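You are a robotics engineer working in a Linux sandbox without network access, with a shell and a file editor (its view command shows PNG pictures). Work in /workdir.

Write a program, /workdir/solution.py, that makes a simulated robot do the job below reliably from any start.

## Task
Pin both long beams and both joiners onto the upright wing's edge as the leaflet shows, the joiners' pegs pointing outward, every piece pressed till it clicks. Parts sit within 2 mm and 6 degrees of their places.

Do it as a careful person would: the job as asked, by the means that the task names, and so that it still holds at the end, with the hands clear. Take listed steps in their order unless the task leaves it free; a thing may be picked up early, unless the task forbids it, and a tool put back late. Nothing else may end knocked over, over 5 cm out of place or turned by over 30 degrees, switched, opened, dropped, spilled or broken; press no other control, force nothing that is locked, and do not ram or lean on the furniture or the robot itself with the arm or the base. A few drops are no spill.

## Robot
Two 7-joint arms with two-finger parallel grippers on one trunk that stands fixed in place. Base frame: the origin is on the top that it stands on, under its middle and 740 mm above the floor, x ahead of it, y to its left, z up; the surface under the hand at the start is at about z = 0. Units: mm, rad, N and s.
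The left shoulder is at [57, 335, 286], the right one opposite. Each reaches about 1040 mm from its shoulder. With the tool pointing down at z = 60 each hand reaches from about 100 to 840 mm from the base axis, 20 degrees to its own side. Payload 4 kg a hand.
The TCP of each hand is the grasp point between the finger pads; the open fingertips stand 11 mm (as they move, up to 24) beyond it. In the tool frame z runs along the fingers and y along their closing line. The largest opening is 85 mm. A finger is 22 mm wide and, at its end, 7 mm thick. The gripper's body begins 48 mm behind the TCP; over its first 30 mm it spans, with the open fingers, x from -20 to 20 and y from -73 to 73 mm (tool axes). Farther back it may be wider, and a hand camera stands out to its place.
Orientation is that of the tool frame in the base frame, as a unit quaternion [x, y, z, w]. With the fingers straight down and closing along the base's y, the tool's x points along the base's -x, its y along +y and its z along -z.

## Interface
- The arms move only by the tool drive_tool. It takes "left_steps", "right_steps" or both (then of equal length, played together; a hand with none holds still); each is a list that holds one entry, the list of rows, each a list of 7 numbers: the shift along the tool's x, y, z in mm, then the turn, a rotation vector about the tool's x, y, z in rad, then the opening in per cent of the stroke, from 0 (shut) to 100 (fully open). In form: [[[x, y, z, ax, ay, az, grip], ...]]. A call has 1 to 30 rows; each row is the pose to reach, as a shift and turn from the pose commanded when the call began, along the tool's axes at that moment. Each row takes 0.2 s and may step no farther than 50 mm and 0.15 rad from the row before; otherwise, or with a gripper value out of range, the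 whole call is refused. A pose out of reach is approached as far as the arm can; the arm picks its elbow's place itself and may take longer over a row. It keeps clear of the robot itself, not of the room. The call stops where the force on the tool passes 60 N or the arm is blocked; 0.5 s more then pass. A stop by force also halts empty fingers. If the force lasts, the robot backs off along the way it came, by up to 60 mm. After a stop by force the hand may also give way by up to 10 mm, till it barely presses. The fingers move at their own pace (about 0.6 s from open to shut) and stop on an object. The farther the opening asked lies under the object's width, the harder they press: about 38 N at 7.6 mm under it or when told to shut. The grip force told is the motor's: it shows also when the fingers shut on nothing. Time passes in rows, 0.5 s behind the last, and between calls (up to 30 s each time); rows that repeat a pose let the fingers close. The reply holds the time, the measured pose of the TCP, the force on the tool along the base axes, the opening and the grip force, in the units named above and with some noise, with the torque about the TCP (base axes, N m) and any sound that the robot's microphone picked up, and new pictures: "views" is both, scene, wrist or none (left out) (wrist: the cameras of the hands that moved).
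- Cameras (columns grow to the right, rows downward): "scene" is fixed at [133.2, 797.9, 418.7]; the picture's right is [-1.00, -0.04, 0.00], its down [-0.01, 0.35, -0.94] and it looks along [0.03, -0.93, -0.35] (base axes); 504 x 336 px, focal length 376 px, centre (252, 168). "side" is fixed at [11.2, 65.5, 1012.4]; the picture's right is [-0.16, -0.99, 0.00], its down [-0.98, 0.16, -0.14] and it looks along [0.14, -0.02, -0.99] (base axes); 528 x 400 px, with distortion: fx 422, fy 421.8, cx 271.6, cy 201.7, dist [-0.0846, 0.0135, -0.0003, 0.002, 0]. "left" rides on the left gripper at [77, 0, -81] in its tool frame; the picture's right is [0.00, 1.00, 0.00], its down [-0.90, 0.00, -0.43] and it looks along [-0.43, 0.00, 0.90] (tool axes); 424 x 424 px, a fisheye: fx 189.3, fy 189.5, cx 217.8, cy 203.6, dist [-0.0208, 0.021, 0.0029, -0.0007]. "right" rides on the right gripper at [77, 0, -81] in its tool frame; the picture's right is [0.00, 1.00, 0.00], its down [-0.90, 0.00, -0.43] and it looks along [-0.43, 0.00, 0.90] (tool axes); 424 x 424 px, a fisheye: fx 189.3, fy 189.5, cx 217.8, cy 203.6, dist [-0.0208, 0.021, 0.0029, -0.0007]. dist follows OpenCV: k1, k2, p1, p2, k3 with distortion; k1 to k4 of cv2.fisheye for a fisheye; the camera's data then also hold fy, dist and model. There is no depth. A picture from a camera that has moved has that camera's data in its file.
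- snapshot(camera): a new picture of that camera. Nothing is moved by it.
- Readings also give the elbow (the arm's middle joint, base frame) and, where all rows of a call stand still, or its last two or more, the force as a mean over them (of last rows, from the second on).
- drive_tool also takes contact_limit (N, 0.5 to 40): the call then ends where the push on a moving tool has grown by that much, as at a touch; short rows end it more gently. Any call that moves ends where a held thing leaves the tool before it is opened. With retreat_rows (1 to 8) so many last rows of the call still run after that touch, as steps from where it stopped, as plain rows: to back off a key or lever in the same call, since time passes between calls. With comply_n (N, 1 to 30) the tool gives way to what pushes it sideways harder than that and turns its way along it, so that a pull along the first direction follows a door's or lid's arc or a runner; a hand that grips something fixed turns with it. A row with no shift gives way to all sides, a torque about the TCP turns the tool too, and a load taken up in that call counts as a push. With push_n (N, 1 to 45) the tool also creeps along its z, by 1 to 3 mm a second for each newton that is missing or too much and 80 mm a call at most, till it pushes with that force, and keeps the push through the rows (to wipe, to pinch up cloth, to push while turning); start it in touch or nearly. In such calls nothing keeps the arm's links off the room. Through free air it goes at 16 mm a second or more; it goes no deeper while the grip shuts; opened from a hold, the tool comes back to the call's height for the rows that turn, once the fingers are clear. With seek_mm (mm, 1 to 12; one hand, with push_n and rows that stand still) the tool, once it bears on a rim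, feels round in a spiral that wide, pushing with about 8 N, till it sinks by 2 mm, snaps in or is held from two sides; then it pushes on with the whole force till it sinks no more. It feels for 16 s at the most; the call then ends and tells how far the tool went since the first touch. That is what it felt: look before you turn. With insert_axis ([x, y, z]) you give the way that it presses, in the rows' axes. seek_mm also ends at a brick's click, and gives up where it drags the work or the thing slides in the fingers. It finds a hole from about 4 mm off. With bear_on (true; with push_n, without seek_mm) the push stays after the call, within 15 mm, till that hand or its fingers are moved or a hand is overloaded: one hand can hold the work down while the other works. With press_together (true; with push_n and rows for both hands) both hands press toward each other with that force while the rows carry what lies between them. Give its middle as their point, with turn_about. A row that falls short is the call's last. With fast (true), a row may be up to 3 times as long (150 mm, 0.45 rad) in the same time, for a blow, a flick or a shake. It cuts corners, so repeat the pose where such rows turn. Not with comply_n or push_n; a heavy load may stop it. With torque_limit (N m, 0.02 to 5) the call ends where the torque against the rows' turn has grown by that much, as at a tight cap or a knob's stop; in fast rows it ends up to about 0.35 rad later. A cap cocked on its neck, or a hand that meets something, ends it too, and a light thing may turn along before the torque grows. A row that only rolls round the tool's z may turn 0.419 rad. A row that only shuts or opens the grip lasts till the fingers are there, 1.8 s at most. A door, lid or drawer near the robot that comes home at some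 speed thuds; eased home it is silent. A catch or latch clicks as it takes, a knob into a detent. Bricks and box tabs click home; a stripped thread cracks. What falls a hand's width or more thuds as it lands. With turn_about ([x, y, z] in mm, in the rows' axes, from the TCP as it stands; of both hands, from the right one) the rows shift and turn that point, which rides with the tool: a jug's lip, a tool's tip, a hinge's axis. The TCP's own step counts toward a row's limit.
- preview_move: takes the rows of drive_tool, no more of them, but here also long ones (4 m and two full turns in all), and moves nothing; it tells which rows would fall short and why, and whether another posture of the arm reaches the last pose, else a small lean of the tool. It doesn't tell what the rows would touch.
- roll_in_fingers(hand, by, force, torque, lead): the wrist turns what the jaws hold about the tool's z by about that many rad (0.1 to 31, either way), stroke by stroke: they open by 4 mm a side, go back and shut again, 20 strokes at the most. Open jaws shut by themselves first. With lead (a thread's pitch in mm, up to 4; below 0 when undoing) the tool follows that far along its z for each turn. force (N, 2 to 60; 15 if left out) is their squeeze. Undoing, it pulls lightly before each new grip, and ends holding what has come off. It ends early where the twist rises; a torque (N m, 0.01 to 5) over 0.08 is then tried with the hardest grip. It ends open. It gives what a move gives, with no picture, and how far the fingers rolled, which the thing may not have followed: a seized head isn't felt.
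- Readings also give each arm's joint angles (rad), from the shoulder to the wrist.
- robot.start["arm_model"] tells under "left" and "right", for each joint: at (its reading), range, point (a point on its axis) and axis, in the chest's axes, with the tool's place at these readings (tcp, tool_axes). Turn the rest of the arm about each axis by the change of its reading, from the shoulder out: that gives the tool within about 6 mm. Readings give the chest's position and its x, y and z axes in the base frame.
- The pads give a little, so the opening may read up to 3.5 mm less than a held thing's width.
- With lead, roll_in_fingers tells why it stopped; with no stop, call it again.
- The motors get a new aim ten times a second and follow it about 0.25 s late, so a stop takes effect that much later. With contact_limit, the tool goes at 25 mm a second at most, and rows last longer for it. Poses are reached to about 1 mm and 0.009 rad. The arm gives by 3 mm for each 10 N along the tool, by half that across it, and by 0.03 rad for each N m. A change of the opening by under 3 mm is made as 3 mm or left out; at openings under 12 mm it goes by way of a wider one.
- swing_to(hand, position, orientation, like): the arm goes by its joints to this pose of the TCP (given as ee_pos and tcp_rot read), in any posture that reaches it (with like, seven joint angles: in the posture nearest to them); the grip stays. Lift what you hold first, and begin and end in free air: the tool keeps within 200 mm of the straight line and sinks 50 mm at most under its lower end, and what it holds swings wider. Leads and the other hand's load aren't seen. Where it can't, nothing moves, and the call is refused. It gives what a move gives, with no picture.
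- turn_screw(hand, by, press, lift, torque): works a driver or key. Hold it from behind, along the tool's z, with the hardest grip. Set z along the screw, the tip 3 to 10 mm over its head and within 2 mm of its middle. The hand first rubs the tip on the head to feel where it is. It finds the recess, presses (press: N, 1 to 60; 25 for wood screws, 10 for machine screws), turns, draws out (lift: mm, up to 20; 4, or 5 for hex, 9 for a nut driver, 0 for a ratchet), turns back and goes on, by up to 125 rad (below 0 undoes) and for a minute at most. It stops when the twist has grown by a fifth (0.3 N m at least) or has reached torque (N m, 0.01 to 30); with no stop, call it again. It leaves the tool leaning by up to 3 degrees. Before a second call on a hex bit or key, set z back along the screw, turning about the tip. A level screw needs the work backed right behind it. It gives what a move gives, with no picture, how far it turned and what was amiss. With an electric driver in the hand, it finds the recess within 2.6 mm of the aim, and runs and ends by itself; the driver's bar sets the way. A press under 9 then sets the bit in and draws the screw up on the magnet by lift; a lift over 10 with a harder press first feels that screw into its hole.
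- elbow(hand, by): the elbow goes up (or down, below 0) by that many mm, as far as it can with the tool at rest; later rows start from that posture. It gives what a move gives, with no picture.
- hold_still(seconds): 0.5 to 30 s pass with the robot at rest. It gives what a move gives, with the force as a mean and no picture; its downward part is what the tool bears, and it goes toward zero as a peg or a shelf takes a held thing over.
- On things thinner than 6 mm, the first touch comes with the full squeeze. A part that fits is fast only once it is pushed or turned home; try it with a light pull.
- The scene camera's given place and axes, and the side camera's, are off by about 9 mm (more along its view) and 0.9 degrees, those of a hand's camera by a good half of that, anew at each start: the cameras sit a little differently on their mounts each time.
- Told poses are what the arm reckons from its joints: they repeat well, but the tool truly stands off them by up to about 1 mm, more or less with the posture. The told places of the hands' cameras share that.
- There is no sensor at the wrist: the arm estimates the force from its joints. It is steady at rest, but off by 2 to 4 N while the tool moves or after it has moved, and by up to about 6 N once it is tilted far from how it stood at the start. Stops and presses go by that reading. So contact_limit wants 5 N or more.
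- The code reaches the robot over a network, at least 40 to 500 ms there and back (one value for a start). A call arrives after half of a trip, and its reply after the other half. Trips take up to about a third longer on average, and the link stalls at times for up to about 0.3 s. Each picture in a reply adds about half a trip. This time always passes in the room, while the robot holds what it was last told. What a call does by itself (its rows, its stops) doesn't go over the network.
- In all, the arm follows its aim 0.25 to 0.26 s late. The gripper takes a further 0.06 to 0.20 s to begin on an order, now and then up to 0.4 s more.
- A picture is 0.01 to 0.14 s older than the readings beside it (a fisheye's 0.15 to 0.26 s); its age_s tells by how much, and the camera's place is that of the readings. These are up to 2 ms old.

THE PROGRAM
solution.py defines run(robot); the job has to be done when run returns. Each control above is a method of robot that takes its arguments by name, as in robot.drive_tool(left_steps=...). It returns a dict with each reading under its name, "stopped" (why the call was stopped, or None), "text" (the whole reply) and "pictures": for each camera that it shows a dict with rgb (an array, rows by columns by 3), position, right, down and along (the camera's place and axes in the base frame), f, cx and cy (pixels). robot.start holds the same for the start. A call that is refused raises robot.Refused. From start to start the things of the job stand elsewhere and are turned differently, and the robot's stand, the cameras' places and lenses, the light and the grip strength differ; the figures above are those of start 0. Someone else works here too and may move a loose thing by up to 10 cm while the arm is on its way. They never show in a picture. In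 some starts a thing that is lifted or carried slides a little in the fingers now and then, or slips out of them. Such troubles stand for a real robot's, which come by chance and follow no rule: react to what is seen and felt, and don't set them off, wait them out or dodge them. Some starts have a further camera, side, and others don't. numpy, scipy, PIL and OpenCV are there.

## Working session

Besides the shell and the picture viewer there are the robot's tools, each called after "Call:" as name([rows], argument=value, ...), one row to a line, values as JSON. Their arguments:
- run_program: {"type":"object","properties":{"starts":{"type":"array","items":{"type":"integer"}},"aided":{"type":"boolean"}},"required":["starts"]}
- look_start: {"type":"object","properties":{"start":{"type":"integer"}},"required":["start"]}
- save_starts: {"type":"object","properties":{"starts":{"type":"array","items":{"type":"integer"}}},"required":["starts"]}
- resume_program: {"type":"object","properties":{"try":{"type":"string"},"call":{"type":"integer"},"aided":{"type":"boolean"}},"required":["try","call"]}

Start 0 reads:
time: 0.0
left_ee_pos: [397.0, 232.1, 341.7]
left_tcp_rot: [-0.001, 1.0, 0.0, 0.0]
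left_wrist_force: [0.0, 0.0, 0.0]
left_wrist_torque: [0.0, 0.0, 0.0]
left_gripper_width: 85.1
left_gripper_force: 0.2
left_joint angles: [-0.492, 0.182, -0.918, 1.621, 0.147, 1.41, 2.7]
left_elbow: [119.0, 371.1, 700.9]
right_ee_pos: [371.9, -59.6, 319.2]
right_tcp_rot: [-0.001, 1.0, 0.0, 0.0]
right_wrist_force: [0.0, 0.0, 0.0]
right_wrist_torque: [0.0, 0.0, 0.0]
right_gripper_width: 85.1
right_gripper_force: 0.0
right_joint angles: [0.562, 0.262, -0.197, 1.52, 0.052, 1.365, 2.379]
right_elbow: [153.8, -277.0, 693.1]
chest position: [-0.0, -0.0, 285.7]
chest axes: [[1.0, 0.0004, 0.0], [-0.0004, 1.0, 0.0], [0.0, 0.0, 1.0]]
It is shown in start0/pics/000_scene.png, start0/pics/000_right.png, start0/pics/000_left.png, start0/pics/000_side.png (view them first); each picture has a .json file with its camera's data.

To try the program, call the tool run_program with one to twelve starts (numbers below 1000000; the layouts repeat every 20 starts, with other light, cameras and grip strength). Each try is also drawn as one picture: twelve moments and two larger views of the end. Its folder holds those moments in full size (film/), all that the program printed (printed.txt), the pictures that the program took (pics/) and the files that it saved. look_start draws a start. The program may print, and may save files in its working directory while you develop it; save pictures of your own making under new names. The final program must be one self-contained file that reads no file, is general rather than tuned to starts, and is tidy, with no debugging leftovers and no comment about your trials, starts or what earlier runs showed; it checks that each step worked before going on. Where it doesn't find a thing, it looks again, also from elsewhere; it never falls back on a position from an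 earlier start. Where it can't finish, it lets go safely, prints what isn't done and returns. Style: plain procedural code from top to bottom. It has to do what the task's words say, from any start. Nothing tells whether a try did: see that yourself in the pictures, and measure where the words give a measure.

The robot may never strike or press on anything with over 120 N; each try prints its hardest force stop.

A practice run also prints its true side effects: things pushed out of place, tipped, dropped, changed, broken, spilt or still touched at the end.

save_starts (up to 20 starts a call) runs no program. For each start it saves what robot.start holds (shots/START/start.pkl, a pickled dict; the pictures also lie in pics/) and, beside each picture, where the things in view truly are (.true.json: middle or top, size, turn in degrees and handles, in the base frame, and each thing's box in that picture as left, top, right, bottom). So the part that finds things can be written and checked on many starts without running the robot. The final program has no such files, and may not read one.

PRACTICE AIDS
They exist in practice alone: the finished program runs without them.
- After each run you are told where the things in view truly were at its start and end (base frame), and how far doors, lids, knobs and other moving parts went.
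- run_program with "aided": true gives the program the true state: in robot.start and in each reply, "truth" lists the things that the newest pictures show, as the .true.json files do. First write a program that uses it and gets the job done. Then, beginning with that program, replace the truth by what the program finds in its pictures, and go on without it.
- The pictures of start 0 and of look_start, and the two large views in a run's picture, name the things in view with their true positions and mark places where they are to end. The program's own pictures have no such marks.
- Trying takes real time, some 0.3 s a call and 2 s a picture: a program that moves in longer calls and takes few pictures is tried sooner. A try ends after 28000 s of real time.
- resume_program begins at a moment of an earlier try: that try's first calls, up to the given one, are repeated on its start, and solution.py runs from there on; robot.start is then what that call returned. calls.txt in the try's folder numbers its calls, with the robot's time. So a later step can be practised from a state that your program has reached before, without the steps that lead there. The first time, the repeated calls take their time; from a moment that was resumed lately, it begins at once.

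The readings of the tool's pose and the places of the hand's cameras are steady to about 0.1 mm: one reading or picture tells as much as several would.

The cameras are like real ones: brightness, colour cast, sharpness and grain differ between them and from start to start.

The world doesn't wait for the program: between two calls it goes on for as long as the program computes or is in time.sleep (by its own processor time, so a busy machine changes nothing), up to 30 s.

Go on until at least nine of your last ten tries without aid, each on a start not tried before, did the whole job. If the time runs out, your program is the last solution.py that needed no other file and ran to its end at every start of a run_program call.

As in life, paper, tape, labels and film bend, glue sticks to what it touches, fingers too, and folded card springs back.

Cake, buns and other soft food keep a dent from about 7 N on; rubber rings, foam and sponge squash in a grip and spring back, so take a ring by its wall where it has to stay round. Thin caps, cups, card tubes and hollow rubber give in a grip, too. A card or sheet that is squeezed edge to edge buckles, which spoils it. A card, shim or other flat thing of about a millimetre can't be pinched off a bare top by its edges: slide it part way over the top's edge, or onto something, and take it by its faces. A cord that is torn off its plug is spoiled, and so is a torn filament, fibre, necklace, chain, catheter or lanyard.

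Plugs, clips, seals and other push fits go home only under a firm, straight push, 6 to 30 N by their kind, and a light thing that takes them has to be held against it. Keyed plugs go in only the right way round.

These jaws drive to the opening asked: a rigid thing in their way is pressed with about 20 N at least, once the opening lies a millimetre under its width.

```bash
cd /workdir; ls -laR . | head -50; cat start0/pics/*.json; nproc; free -g; python3 -c "import cv2, numpy, scipy; print(cv2.__version__, numpy.__version__, scipy.__version__)"; pip list 2>/dev/null
```

```text
.:
total 16
drwxr-xr-x  4 agent agent 4096 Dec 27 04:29 .
drwxr-xr-x 22 root  root  4096 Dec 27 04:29 ..
drwxr-xr-x  2 agent agent 4096 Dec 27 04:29 pics
drwxr-xr-x  3 agent agent 4096 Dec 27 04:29 start0

./pics:
total 8
drwxr-xr-x 2 agent agent 4096 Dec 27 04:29 .
drwxr-xr-x 4 agent agent 4096 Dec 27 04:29 ..

./start0:
total 12
drwxr-xr-x 3 agent agent 4096 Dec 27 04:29 .
drwxr-xr-x 4 agent agent 4096 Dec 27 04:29 ..
drwxr-xr-x 2 agent agent 4096 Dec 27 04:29 pics

./start0/pics:
total 1020
drwxr-xr-x 2 agent agent   4096 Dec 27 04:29 .
drwxr-xr-x 3 agent agent   4096 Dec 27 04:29 ..
-rw-r--r-- 1 agent agent    266 Jan  1  1970 000_left.json
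-rw-r--r-- 1 agent agent 236195 Jan  1  1970 000_left.png
-rw-r--r-- 1 agent agent    267 Jan  1  1970 000_right.json
-rw-r--r-- 1 agent agent 225672 Jan  1  1970 000_right.png
-rw-r--r-- 1 agent agent    196 Jan  1  1970 000_scene.json
-rw-r--r-- 1 agent agent 287932 Jan  1  1970 000_scene.png
-rw-r--r-- 1 agent agent    273 Jan  1  1970 000_side.json
-rw-r--r-- 1 agent agent 260711 Jan  1  1970 000_side.png
{"position": [320.7, 232.6, 423.6], "right": [-0.0021, 1.0, 0.0008], "down": [0.9024, 0.0015, 0.431], "along": [0.431, 0.0017, -0.9024], "f": 189.3, "cx": 217.8, "cy": 203.6, "fy": 189.5, "dist": [-0.0208, 0.021, 0.0029, -0.0007], "model": "fisheye", "age_s": 0.226}{"position": [295.3, -58.8, 400.3], "right": [-0.002, 1.0, 0.0011], "down": [0.9022, 0.0014, 0.4314], "along": [0.4314, 0.0019, -0.9022], "f": 189.3, "cx": 217.8, "cy": 203.6, "fy": 189.5, "dist": [-0.0208, 0.021, 0.0029, -0.0007], "model": "fisheye", "age_s": 0.232}{"position": [133.2, 797.9, 418.7], "right": [-0.9994, -0.0357, 0.0], "down": [-0.0126, 0.3534, -0.9354], "along": [0.0334, -0.9348, -0.3536], "f": 375.9, "cx": 252.0, "cy": 168.0, "age_s": 0.027}{"position": [11.2, 65.5, 1012.4], "right": [-0.1582, -0.9874, 0.0], "down": [-0.9773, 0.1566, -0.1426], "along": [0.1408, -0.0226, -0.9898], "f": 422.0, "cx": 271.6, "cy": 201.7, "fy": 421.8, "dist": [-0.0846, 0.0135, -0.0003, 0.002, 0], "model": "radial", "age_s": 0.017}2
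               total        used        free      shared  buff/cache   available
Mem:               3           0           3           0           0           3
Swap:              0           0           0
4.12.0 2.3.5 1.16.1
```

View /workdir/start0/pics/000_scene.png

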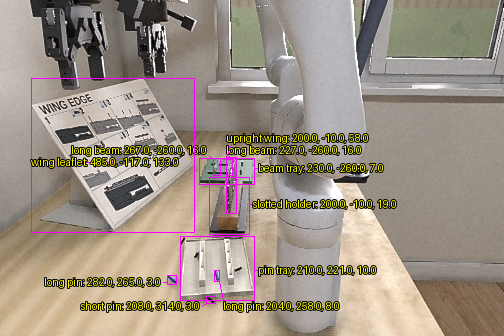

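View /workdir/start0/pics/000_right.png

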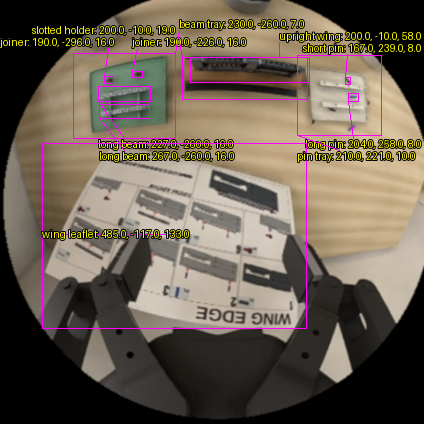

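View /workdir/start0/pics/000_left.png

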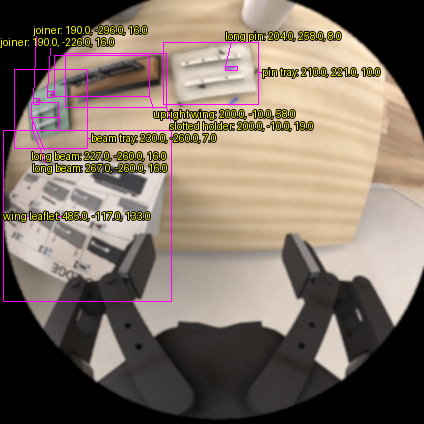

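View /workdir/start0/pics/000_side.png

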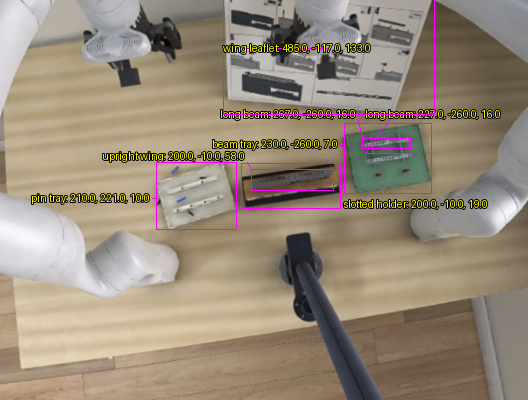

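Call:
save_starts(starts=[0,1,2,3,4,5,6,7,8,9,10,11,12,13,14,15,16,17,18,19])

```text
shots/0: start.pkl, pics/000_scene.true.json, pics/000_right.true.json, pics/000_left.true.json, pics/000_side.true.json
shots/1: start.pkl, pics/000_scene.true.json, pics/000_right.true.json, pics/000_left.true.json, pics/000_side.true.json
shots/2: start.pkl, pics/000_scene.true.json, pics/000_right.true.json, pics/000_left.true.json, pics/000_side.true.json
shots/3: start.pkl, pics/000_scene.true.json, pics/000_right.true.json, pics/000_left.true.json, pics/000_side.true.json
shots/4: start.pkl, pics/000_scene.true.json, pics/000_right.true.json, pics/000_left.true.json, pics/000_side.true.json
shots/5: start.pkl, pics/000_scene.true.json, pics/000_right.true.json, pics/000_left.true.json, pics/000_side.true.json
shots/6: start.pkl, pics/000_scene.true.json, pics/000_right.true.json, pics/000_left.true.json, pics/000_side.true.json
shots/7: start.pkl, pics/000_scene.true.json, pics/000_right.true.json, pics/000_left.true.json, pics/000_side.true.json
shots/8: start.pkl, pics/000_scene.true.json, pics/000_right.true.json, pics/000_left.true.json, pics/000_side.true.json
shots/9: start.pkl, pics/000_scene.true.json, pics/000_right.true.json, pics/000_left.true.json, pics/000_side.true.json
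shots/10: start.pkl, pics/000_scene.true.json, pics/000_right.true.json, pics/000_left.true.json, pics/000_side.true.json
shots/11: start.pkl, pics/000_scene.true.json, pics/000_right.true.json, pics/000_left.true.json, pics/000_side.true.json
shots/12: start.pkl, pics/000_scene.true.json, pics/000_right.true.json, pics/000_left.true.json, pics/000_side.true.json
shots/13: start.pkl, pics/000_scene.true.json, pics/000_right.true.json, pics/000_left.true.json, pics/000_side.true.json
shots/14: start.pkl, pics/000_scene.true.json, pics/000_right.true.json, pics/000_left.true.json, pics/000_side.true.json
shots/15: start.pkl, pics/000_scene.true.json, pics/000_right.true.json, pics/000_left.true.json, pics/000_side.true.json
shots/16: start.pkl, pics/000_scene.true.json, pics/000_right.true.json, pics/000_left.true.json, pics/000_side.true.json
shots/17: start.pkl, pics/000_scene.true.json, pics/000_right.true.json, pics/000_left.true.json, pics/000_side.true.json
shots/18: start.pkl, pics/000_scene.true.json, pics/000_right.true.json, pics/000_left.true.json, pics/000_side.true.json
shots/19: start.pkl, pics/000_scene.true.json, pics/000_right.true.json, pics/000_left.true.json, pics/000_side.true.json
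```

```bash
cd /workdir; ls shots/0 shots/0/pics; cat shots/0/pics/000_side.true.json; echo; cat shots/0/pics/000_scene.true.json; python3 -c "
import pickle
s=pickle.load(open('shots/0/start.pkl','rb'))
for k,v in s.items():
    if k=='pictures':
        for c,p in v.items(): print(c,{a:(b if a!='rgb' else b.shape) for a,b in p.items()})
    else: print(k,v)
"; pip list 2>/dev/null; python3 --version; which gcc g++ cc
```

```text
shots/0:
pics
start.pkl

shots/0/pics:
000_left.json
000_left.png
000_left.true.json
000_right.json
000_right.png
000_right.true.json
000_scene.json
000_scene.png
000_scene.true.json
000_side.json
000_side.png
000_side.true.json
{"time_s": 0.0, "things": [{"name": "long pin", "centre": [204.0, 258.0, 8.0], "size": [6.0, 6.0, 24.0], "yaw": -167.0, "tilt": 93, "foot_top_z": [3.0, 13.0]}, {"name": "long pin", "centre": [282.0, 265.0, 3.0], "size": [6.0, 6.0, 24.0], "yaw": 53.0, "tilt": 93, "foot_top_z": [-2.0, 7.0]}, {"name": "short pin", "centre": [167.0, 239.0, 8.0], "size": [6.0, 6.0, 16.0], "yaw": 142.0, "tilt": 84, "foot_top_z": [3.0, 13.0]}, {"name": "short pin", "centre": [208.0, 314.0, 3.0], "size": [6.0, 6.0, 16.0], "yaw": -134.0, "tilt": 96, "foot_top_z": [-2.0, 9.0]}, {"name": "long beam", "centre": [227.0, -260.0, 16.0], "size": [119.0, 7.0, 8.0], "yaw": -90.0, "tilt": 0, "foot_top_z": [12.0, 20.0], "box": [365, 153, 413, 163]}, {"name": "long beam", "centre": [267.0, -260.0, 16.0], "size": [119.0, 7.0, 8.0], "yaw": -90.0, "tilt": 0, "foot_top_z": [12.0, 20.0], "box": [362, 138, 410, 148]}, {"name": "joiner", "centre": [190.0, -226.0, 16.0], "size": [16.0, 7.0, 8.0], "yaw": -90.0, "tilt": 0, "foot_top_z": [12.0, 20.0]}, {"name": "joiner", "centre": [190.0, -296.0, 16.0], "size": [16.0, 7.0, 8.0], "yaw": -90.0, "tilt": 0, "foot_top_z":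 [12.0, 20.0]}, {"name": "wing leaflet", "centre": [485.0, -117.0, 133.0], "size": [420.0, 193.0, 265.0], "yaw": -104.0, "tilt": 0, "foot_top_z": [0.0, 265.0], "box": [223, -12, 434, 114]}, {"name": "upright wing", "centre": [200.0, -10.0, 58.0], "size": [183.0, 8.0, 88.0], "yaw": -90.0, "tilt": 0, "foot_top_z": [14.0, 102.0], "box": [251, 169, 333, 190]}, {"name": "slotted holder", "centre": [200.0, -10.0, 19.0], "size": [232.0, 76.0, 38.0], "yaw": -90.0, "tilt": 0, "foot_top_z": [0.0, 38.0], "box": [241, 163, 340, 208]}, {"name": "pin tray", "centre": [210.0, 221.0, 10.0], "size": [170.0, 120.0, 19.0], "yaw": -81.0, "tilt": 0, "foot_top_z": [0.0, 19.0], "box": [156, 162, 236, 229]}, {"name": "beam tray", "centre": [230.0, -260.0, 7.0], "size": [190.0, 150.0, 14.0], "yaw": -90.0, "tilt": 0, "foot_top_z": [0.0, 14.0], "box": [344, 123, 431, 193]}]}
{"time_s": 0.0, "things": [{"name": "long pin", "centre": [204.0, 258.0, 8.0], "size": [6.0, 6.0, 24.0], "yaw": -167.0, "tilt": 93, "foot_top_z": [3.0, 13.0], "box": [214, 270, 219, 281]}, {"name": "long pin", "centre": [282.0, 265.0, 3.0], "size": [6.0, 6.0, 24.0], "yaw": 53.0, "tilt": 93, "foot_top_z": [-2.0, 7.0], "box": [167, 275, 176, 284]}, {"name": "short pin", "centre": [167.0, 239.0, 8.0], "size": [6.0, 6.0, 16.0], "yaw": 142.0, "tilt": 84, "foot_top_z": [3.0, 13.0]}, {"name": "short pin", "centre": [208.0, 314.0, 3.0], "size": [6.0, 6.0, 16.0], "yaw": -134.0, "tilt": 96, "foot_top_z": [-2.0, 9.0], "box": [206, 296, 215, 303]}, {"name": "long beam", "centre": [227.0, -260.0, 16.0], "size": [119.0, 7.0, 8.0], "yaw": -90.0, "tilt": 0, "foot_top_z": [12.0, 20.0], "box": [226, 159, 232, 175]}, {"name": "long beam", "centre": [267.0, -260.0, 16.0], "size": [119.0, 7.0, 8.0], "yaw": -90.0, "tilt": 0, "foot_top_z": [12.0, 20.0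], "box": [213, 158, 220, 175]}, {"name": "joiner", "centre": [190.0, -226.0, 16.0], "size": [16.0, 7.0, 8.0], "yaw": -90.0, "tilt": 0, "foot_top_z": [12.0, 20.0]}, {"name": "joiner", "centre": [190.0, -296.0, 16.0], "size": [16.0, 7.0, 8.0], "yaw": -90.0, "tilt": 0, "foot_top_z": [12.0, 20.0]}, {"name": "wing leaflet", "centre": [485.0, -117.0, 133.0], "size": [420.0, 193.0, 265.0], "yaw": -104.0, "tilt": 0, "foot_top_z": [0.0, 265.0], "box": [31, 78, 194, 232]}, {"name": "upright wing", "centre": [200.0, -10.0, 58.0], "size": [183.0, 8.0, 88.0], "yaw": -90.0, "tilt": 0, "foot_top_z": [14.0, 102.0], "box": [226, 157, 236, 213]}, {"name": "slotted holder", "centre": [200.0, -10.0, 19.0], "size": [232.0, 76.0, 38.0], "yaw": -90.0, "tilt": 0, "foot_top_z": [0.0, 38.0], "box": [209, 177, 249, 234]}, {"name": "pin tray", "centre": [210.0, 221.0, 10.0], "size": [170.0, 120.0, 19.0], "yaw": -81.0, "tilt": 0, "foot_top_z": [0.0, 19.0], "box": [180, 236, 254, 300]}, {"name": "beam tray", "centre": [230.0, -260.0, 7.0], "size": [190.0, 150.0, 14.0], "yaw": -90.0, "tilt": 0, "foot_top_z": [0.0, 14.0], "box": [199, 158, 254, 184]}]}stopped None
text time: 0.0
left_ee_pos: [397.0, 232.1, 341.7]
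left_tcp_rot: [-0.001, 1.0, 0.0, 0.0]
left_wrist_force: [0.0, 0.0, 0.0]
left_wrist_torque: [0.0, 0.0, 0.0]
left_gripper_width: 85.1
left_gripper_force: 0.2
left_joint angles: [-0.492, 0.182, -0.918, 1.621, 0.147, 1.41, 2.7]
left_elbow: [119.0, 371.1, 700.9]
right_ee_pos: [371.9, -59.6, 319.2]
right_tcp_rot: [-0.001, 1.0, 0.0, 0.0]
right_wrist_force: [0.0, 0.0, 0.0]
right_wrist_torque: [0.0, 0.0, 0.0]
right_gripper_width: 85.1
right_gripper_force: 0.0
right_joint angles: [0.562, 0.262, -0.197, 1.52, 0.052, 1.365, 2.379]
right_elbow: [153.8, -277.0, 693.1]
chest position: [-0.0, -0.0, 285.7]
chest axes: [[1.0, 0.0004, 0.0], [-0.0004, 1.0, 0.0], [0.0, 0.0, 1.0]]
time 0.0
left_ee_pos [397.0, 232.1, 341.7]
left_tcp_rot [-0.001, 1.0, 0.0, 0.0]
left_wrist_force [0.0, 0.0, 0.0]
left_wrist_torque [0.0, 0.0, 0.0]
left_gripper_width 85.1
left_gripper_force 0.2
left_joint angles [-0.492, 0.182, -0.918, 1.621, 0.147, 1.41, 2.7]
left_elbow [119.0, 371.1, 700.9]
right_ee_pos [371.9, -59.6, 319.2]
right_tcp_rot [-0.001, 1.0, 0.0, 0.0]
right_wrist_force [0.0, 0.0, 0.0]
right_wrist_torque [0.0, 0.0, 0.0]
right_gripper_width 85.1
right_gripper_force 0.0
right_joint angles [0.562, 0.262, -0.197, 1.52, 0.052, 1.365, 2.379]
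right_elbow [153.8, -277.0, 693.1]
chest position [-0.0, -0.0, 285.7]
chest axes [[1.0, 0.0004, 0.0], [-0.0004, 1.0, 0.0], [0.0, 0.0, 1.0]]
scene {'position': array([133.2, 797.9, 418.7]), 'right': array([-0.9994, -0.0357,  0.    ]), 'down': array([-0.0126,  0.3534, -0.9354]), 'along': array([ 0.0334, -0.9348, -0.3536]), 'f': 375.9, 'cx': 252.0, 'cy': 168.0, 'age_s': 0.027, 'rgb': (336, 504, 3)}
right {'position': array([295.3, -58.8, 400.3]), 'right': array([-0.002 ,  1.    ,  0.0011]), 'down': array([0.9022, 0.0014, 0.4314]), 'along': array([ 0.4314,  0.0019, -0.9022]), 'f': 189.3, 'cx': 217.8, 'cy': 203.6, 'fy': 189.5, 'dist': array([-0.0208,  0.021 ,  0.0029, -0.0007]), 'model': 'fisheye', 'age_s': 0.232, 'rgb': (424, 424, 3)}
left {'position': array([320.7, 232.6, 423.6]), 'right': array([-2.1e-03,  1.0e+00,  8.0e-04]), 'down': array([0.9024, 0.0015, 0.431 ]), 'along': array([ 0.431 ,  0.0017, -0.9024]), 'f': 189.3, 'cx': 217.8, 'cy': 203.6, 'fy': 189.5, 'dist': array([-0.0208,  0.021 ,  0.0029, -0.0007]), 'model': 'fisheye', 'age_s': 0.226, 'rgb': (424, 424, 3)}
side {'position': array([  11.2,   65.5, 1012.4]), 'right': array([-0.1582, -0.9874,  0.    ]), 'down': array([-0.9773,  0.1566, -0.1426]), 'along': array([ 0.1408, -0.0226, -0.9898]), 'f': 422.0, 'cx': 271.6, 'cy': 201.7, 'fy': 421.8, 'dist': array([-0.0846,  0.0135, -0.0003,  0.002 ,  0.    ]), 'model': 'radial', 'age_s': 0.017, 'rgb': (400, 528, 3)}
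arm_model {'left': {'at': [-0.49253, 0.18204, -0.91839, 1.62176, 0.14643, 1.4097, 2.6995], 'range': [[-3.05433, 3.05433], [-2.19911, 2.19911], [-3.05433, 3.05433], [0.03491, 2.53073], [-3.05433, 3.05433], [-2.04204, 2.04204], [-3.05433, 3.05433]], 'point': [[60.0, 330.0, -128.3], [57.5, 334.7, 0.0], [88.0, 358.4, 206.9], [119.0, 370.6, 414.8], [302.5, 277.0, 382.4], [397.0, 232.2, 365.4], [397.0, 232.0, 198.0]], 'axis': [[0.0, 0.0, -1.0], [-0.4729, 0.8811, 0.0], [0.1596, 0.0856, 0.9835], [0.4015, 0.9045, -0.1439], [0.8926, -0.4216, -0.1599], [0.4271, 0.9042, 0.0001], [0.0005, -0.0001, -1.0]], 'slides': [False, False, False, False, False, False, False], 'tcp': [397.1, 232.0, 55.9], 'tool_axes': [[-1.0, -0.0007, -0.0005], [-0.0007, 1.0, -0.0001], [0.0005, -0.0001, -1.0]]}, 'right': {'at': [0.56252, 0.2611, -0.1967, 1.52071, 0.05219, 1.36432, 2.37906], 'range': [[-3.05433, 3.05433], [-2.19911, 2.19911], [-3.05433, 3.05433], [0.03491, 2.53073], [-3.05433, 3.05433], [-2.04204, 2.04204], [-3.05433, 3.05433]], 'point': [[60.0, -330.0, -128.3], [62.9, -334.5, 0.0], [112.2, -311.0, 203.3], [153.8, -277.4, 406.9], [296.9, -131.7, 364.6], [371.7, -59.9, 342.9], [371.7, -59.8, 175.5]], 'axis': [[0.0, 0.0, 1.0], [-0.5333, 0.8459, 0.0], [-0.2184, -0.1377, -0.9661], [-0.6827, 0.7289, 0.0504], [-0.7074, -0.6766, 0.2044], [-0.6913, 0.7225, -0.0006], [-0.0009, 0.0, 1.0]], 'slides': [False, False, False, False, False, False, False], 'tcp': [371.8, -59.8, 33.4], 'tool_axes': [[-1.0, -0.0007, -0.0009], [-0.0007, 1.0, 0.0], [0.0009, 0.0, -1.0]]}}
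Python 3.13.15which: no gcc in (/usr/local/sbin:/usr/local/bin:/usr/sbin:/usr/bin:/sbin:/bin)
which: no g++ in (/usr/local/sbin:/usr/local/bin:/usr/sbin:/usr/bin:/sbin:/bin)
which: no cc in (/usr/local/sbin:/usr/local/bin:/usr/sbin:/usr/bin:/sbin:/bin)
```

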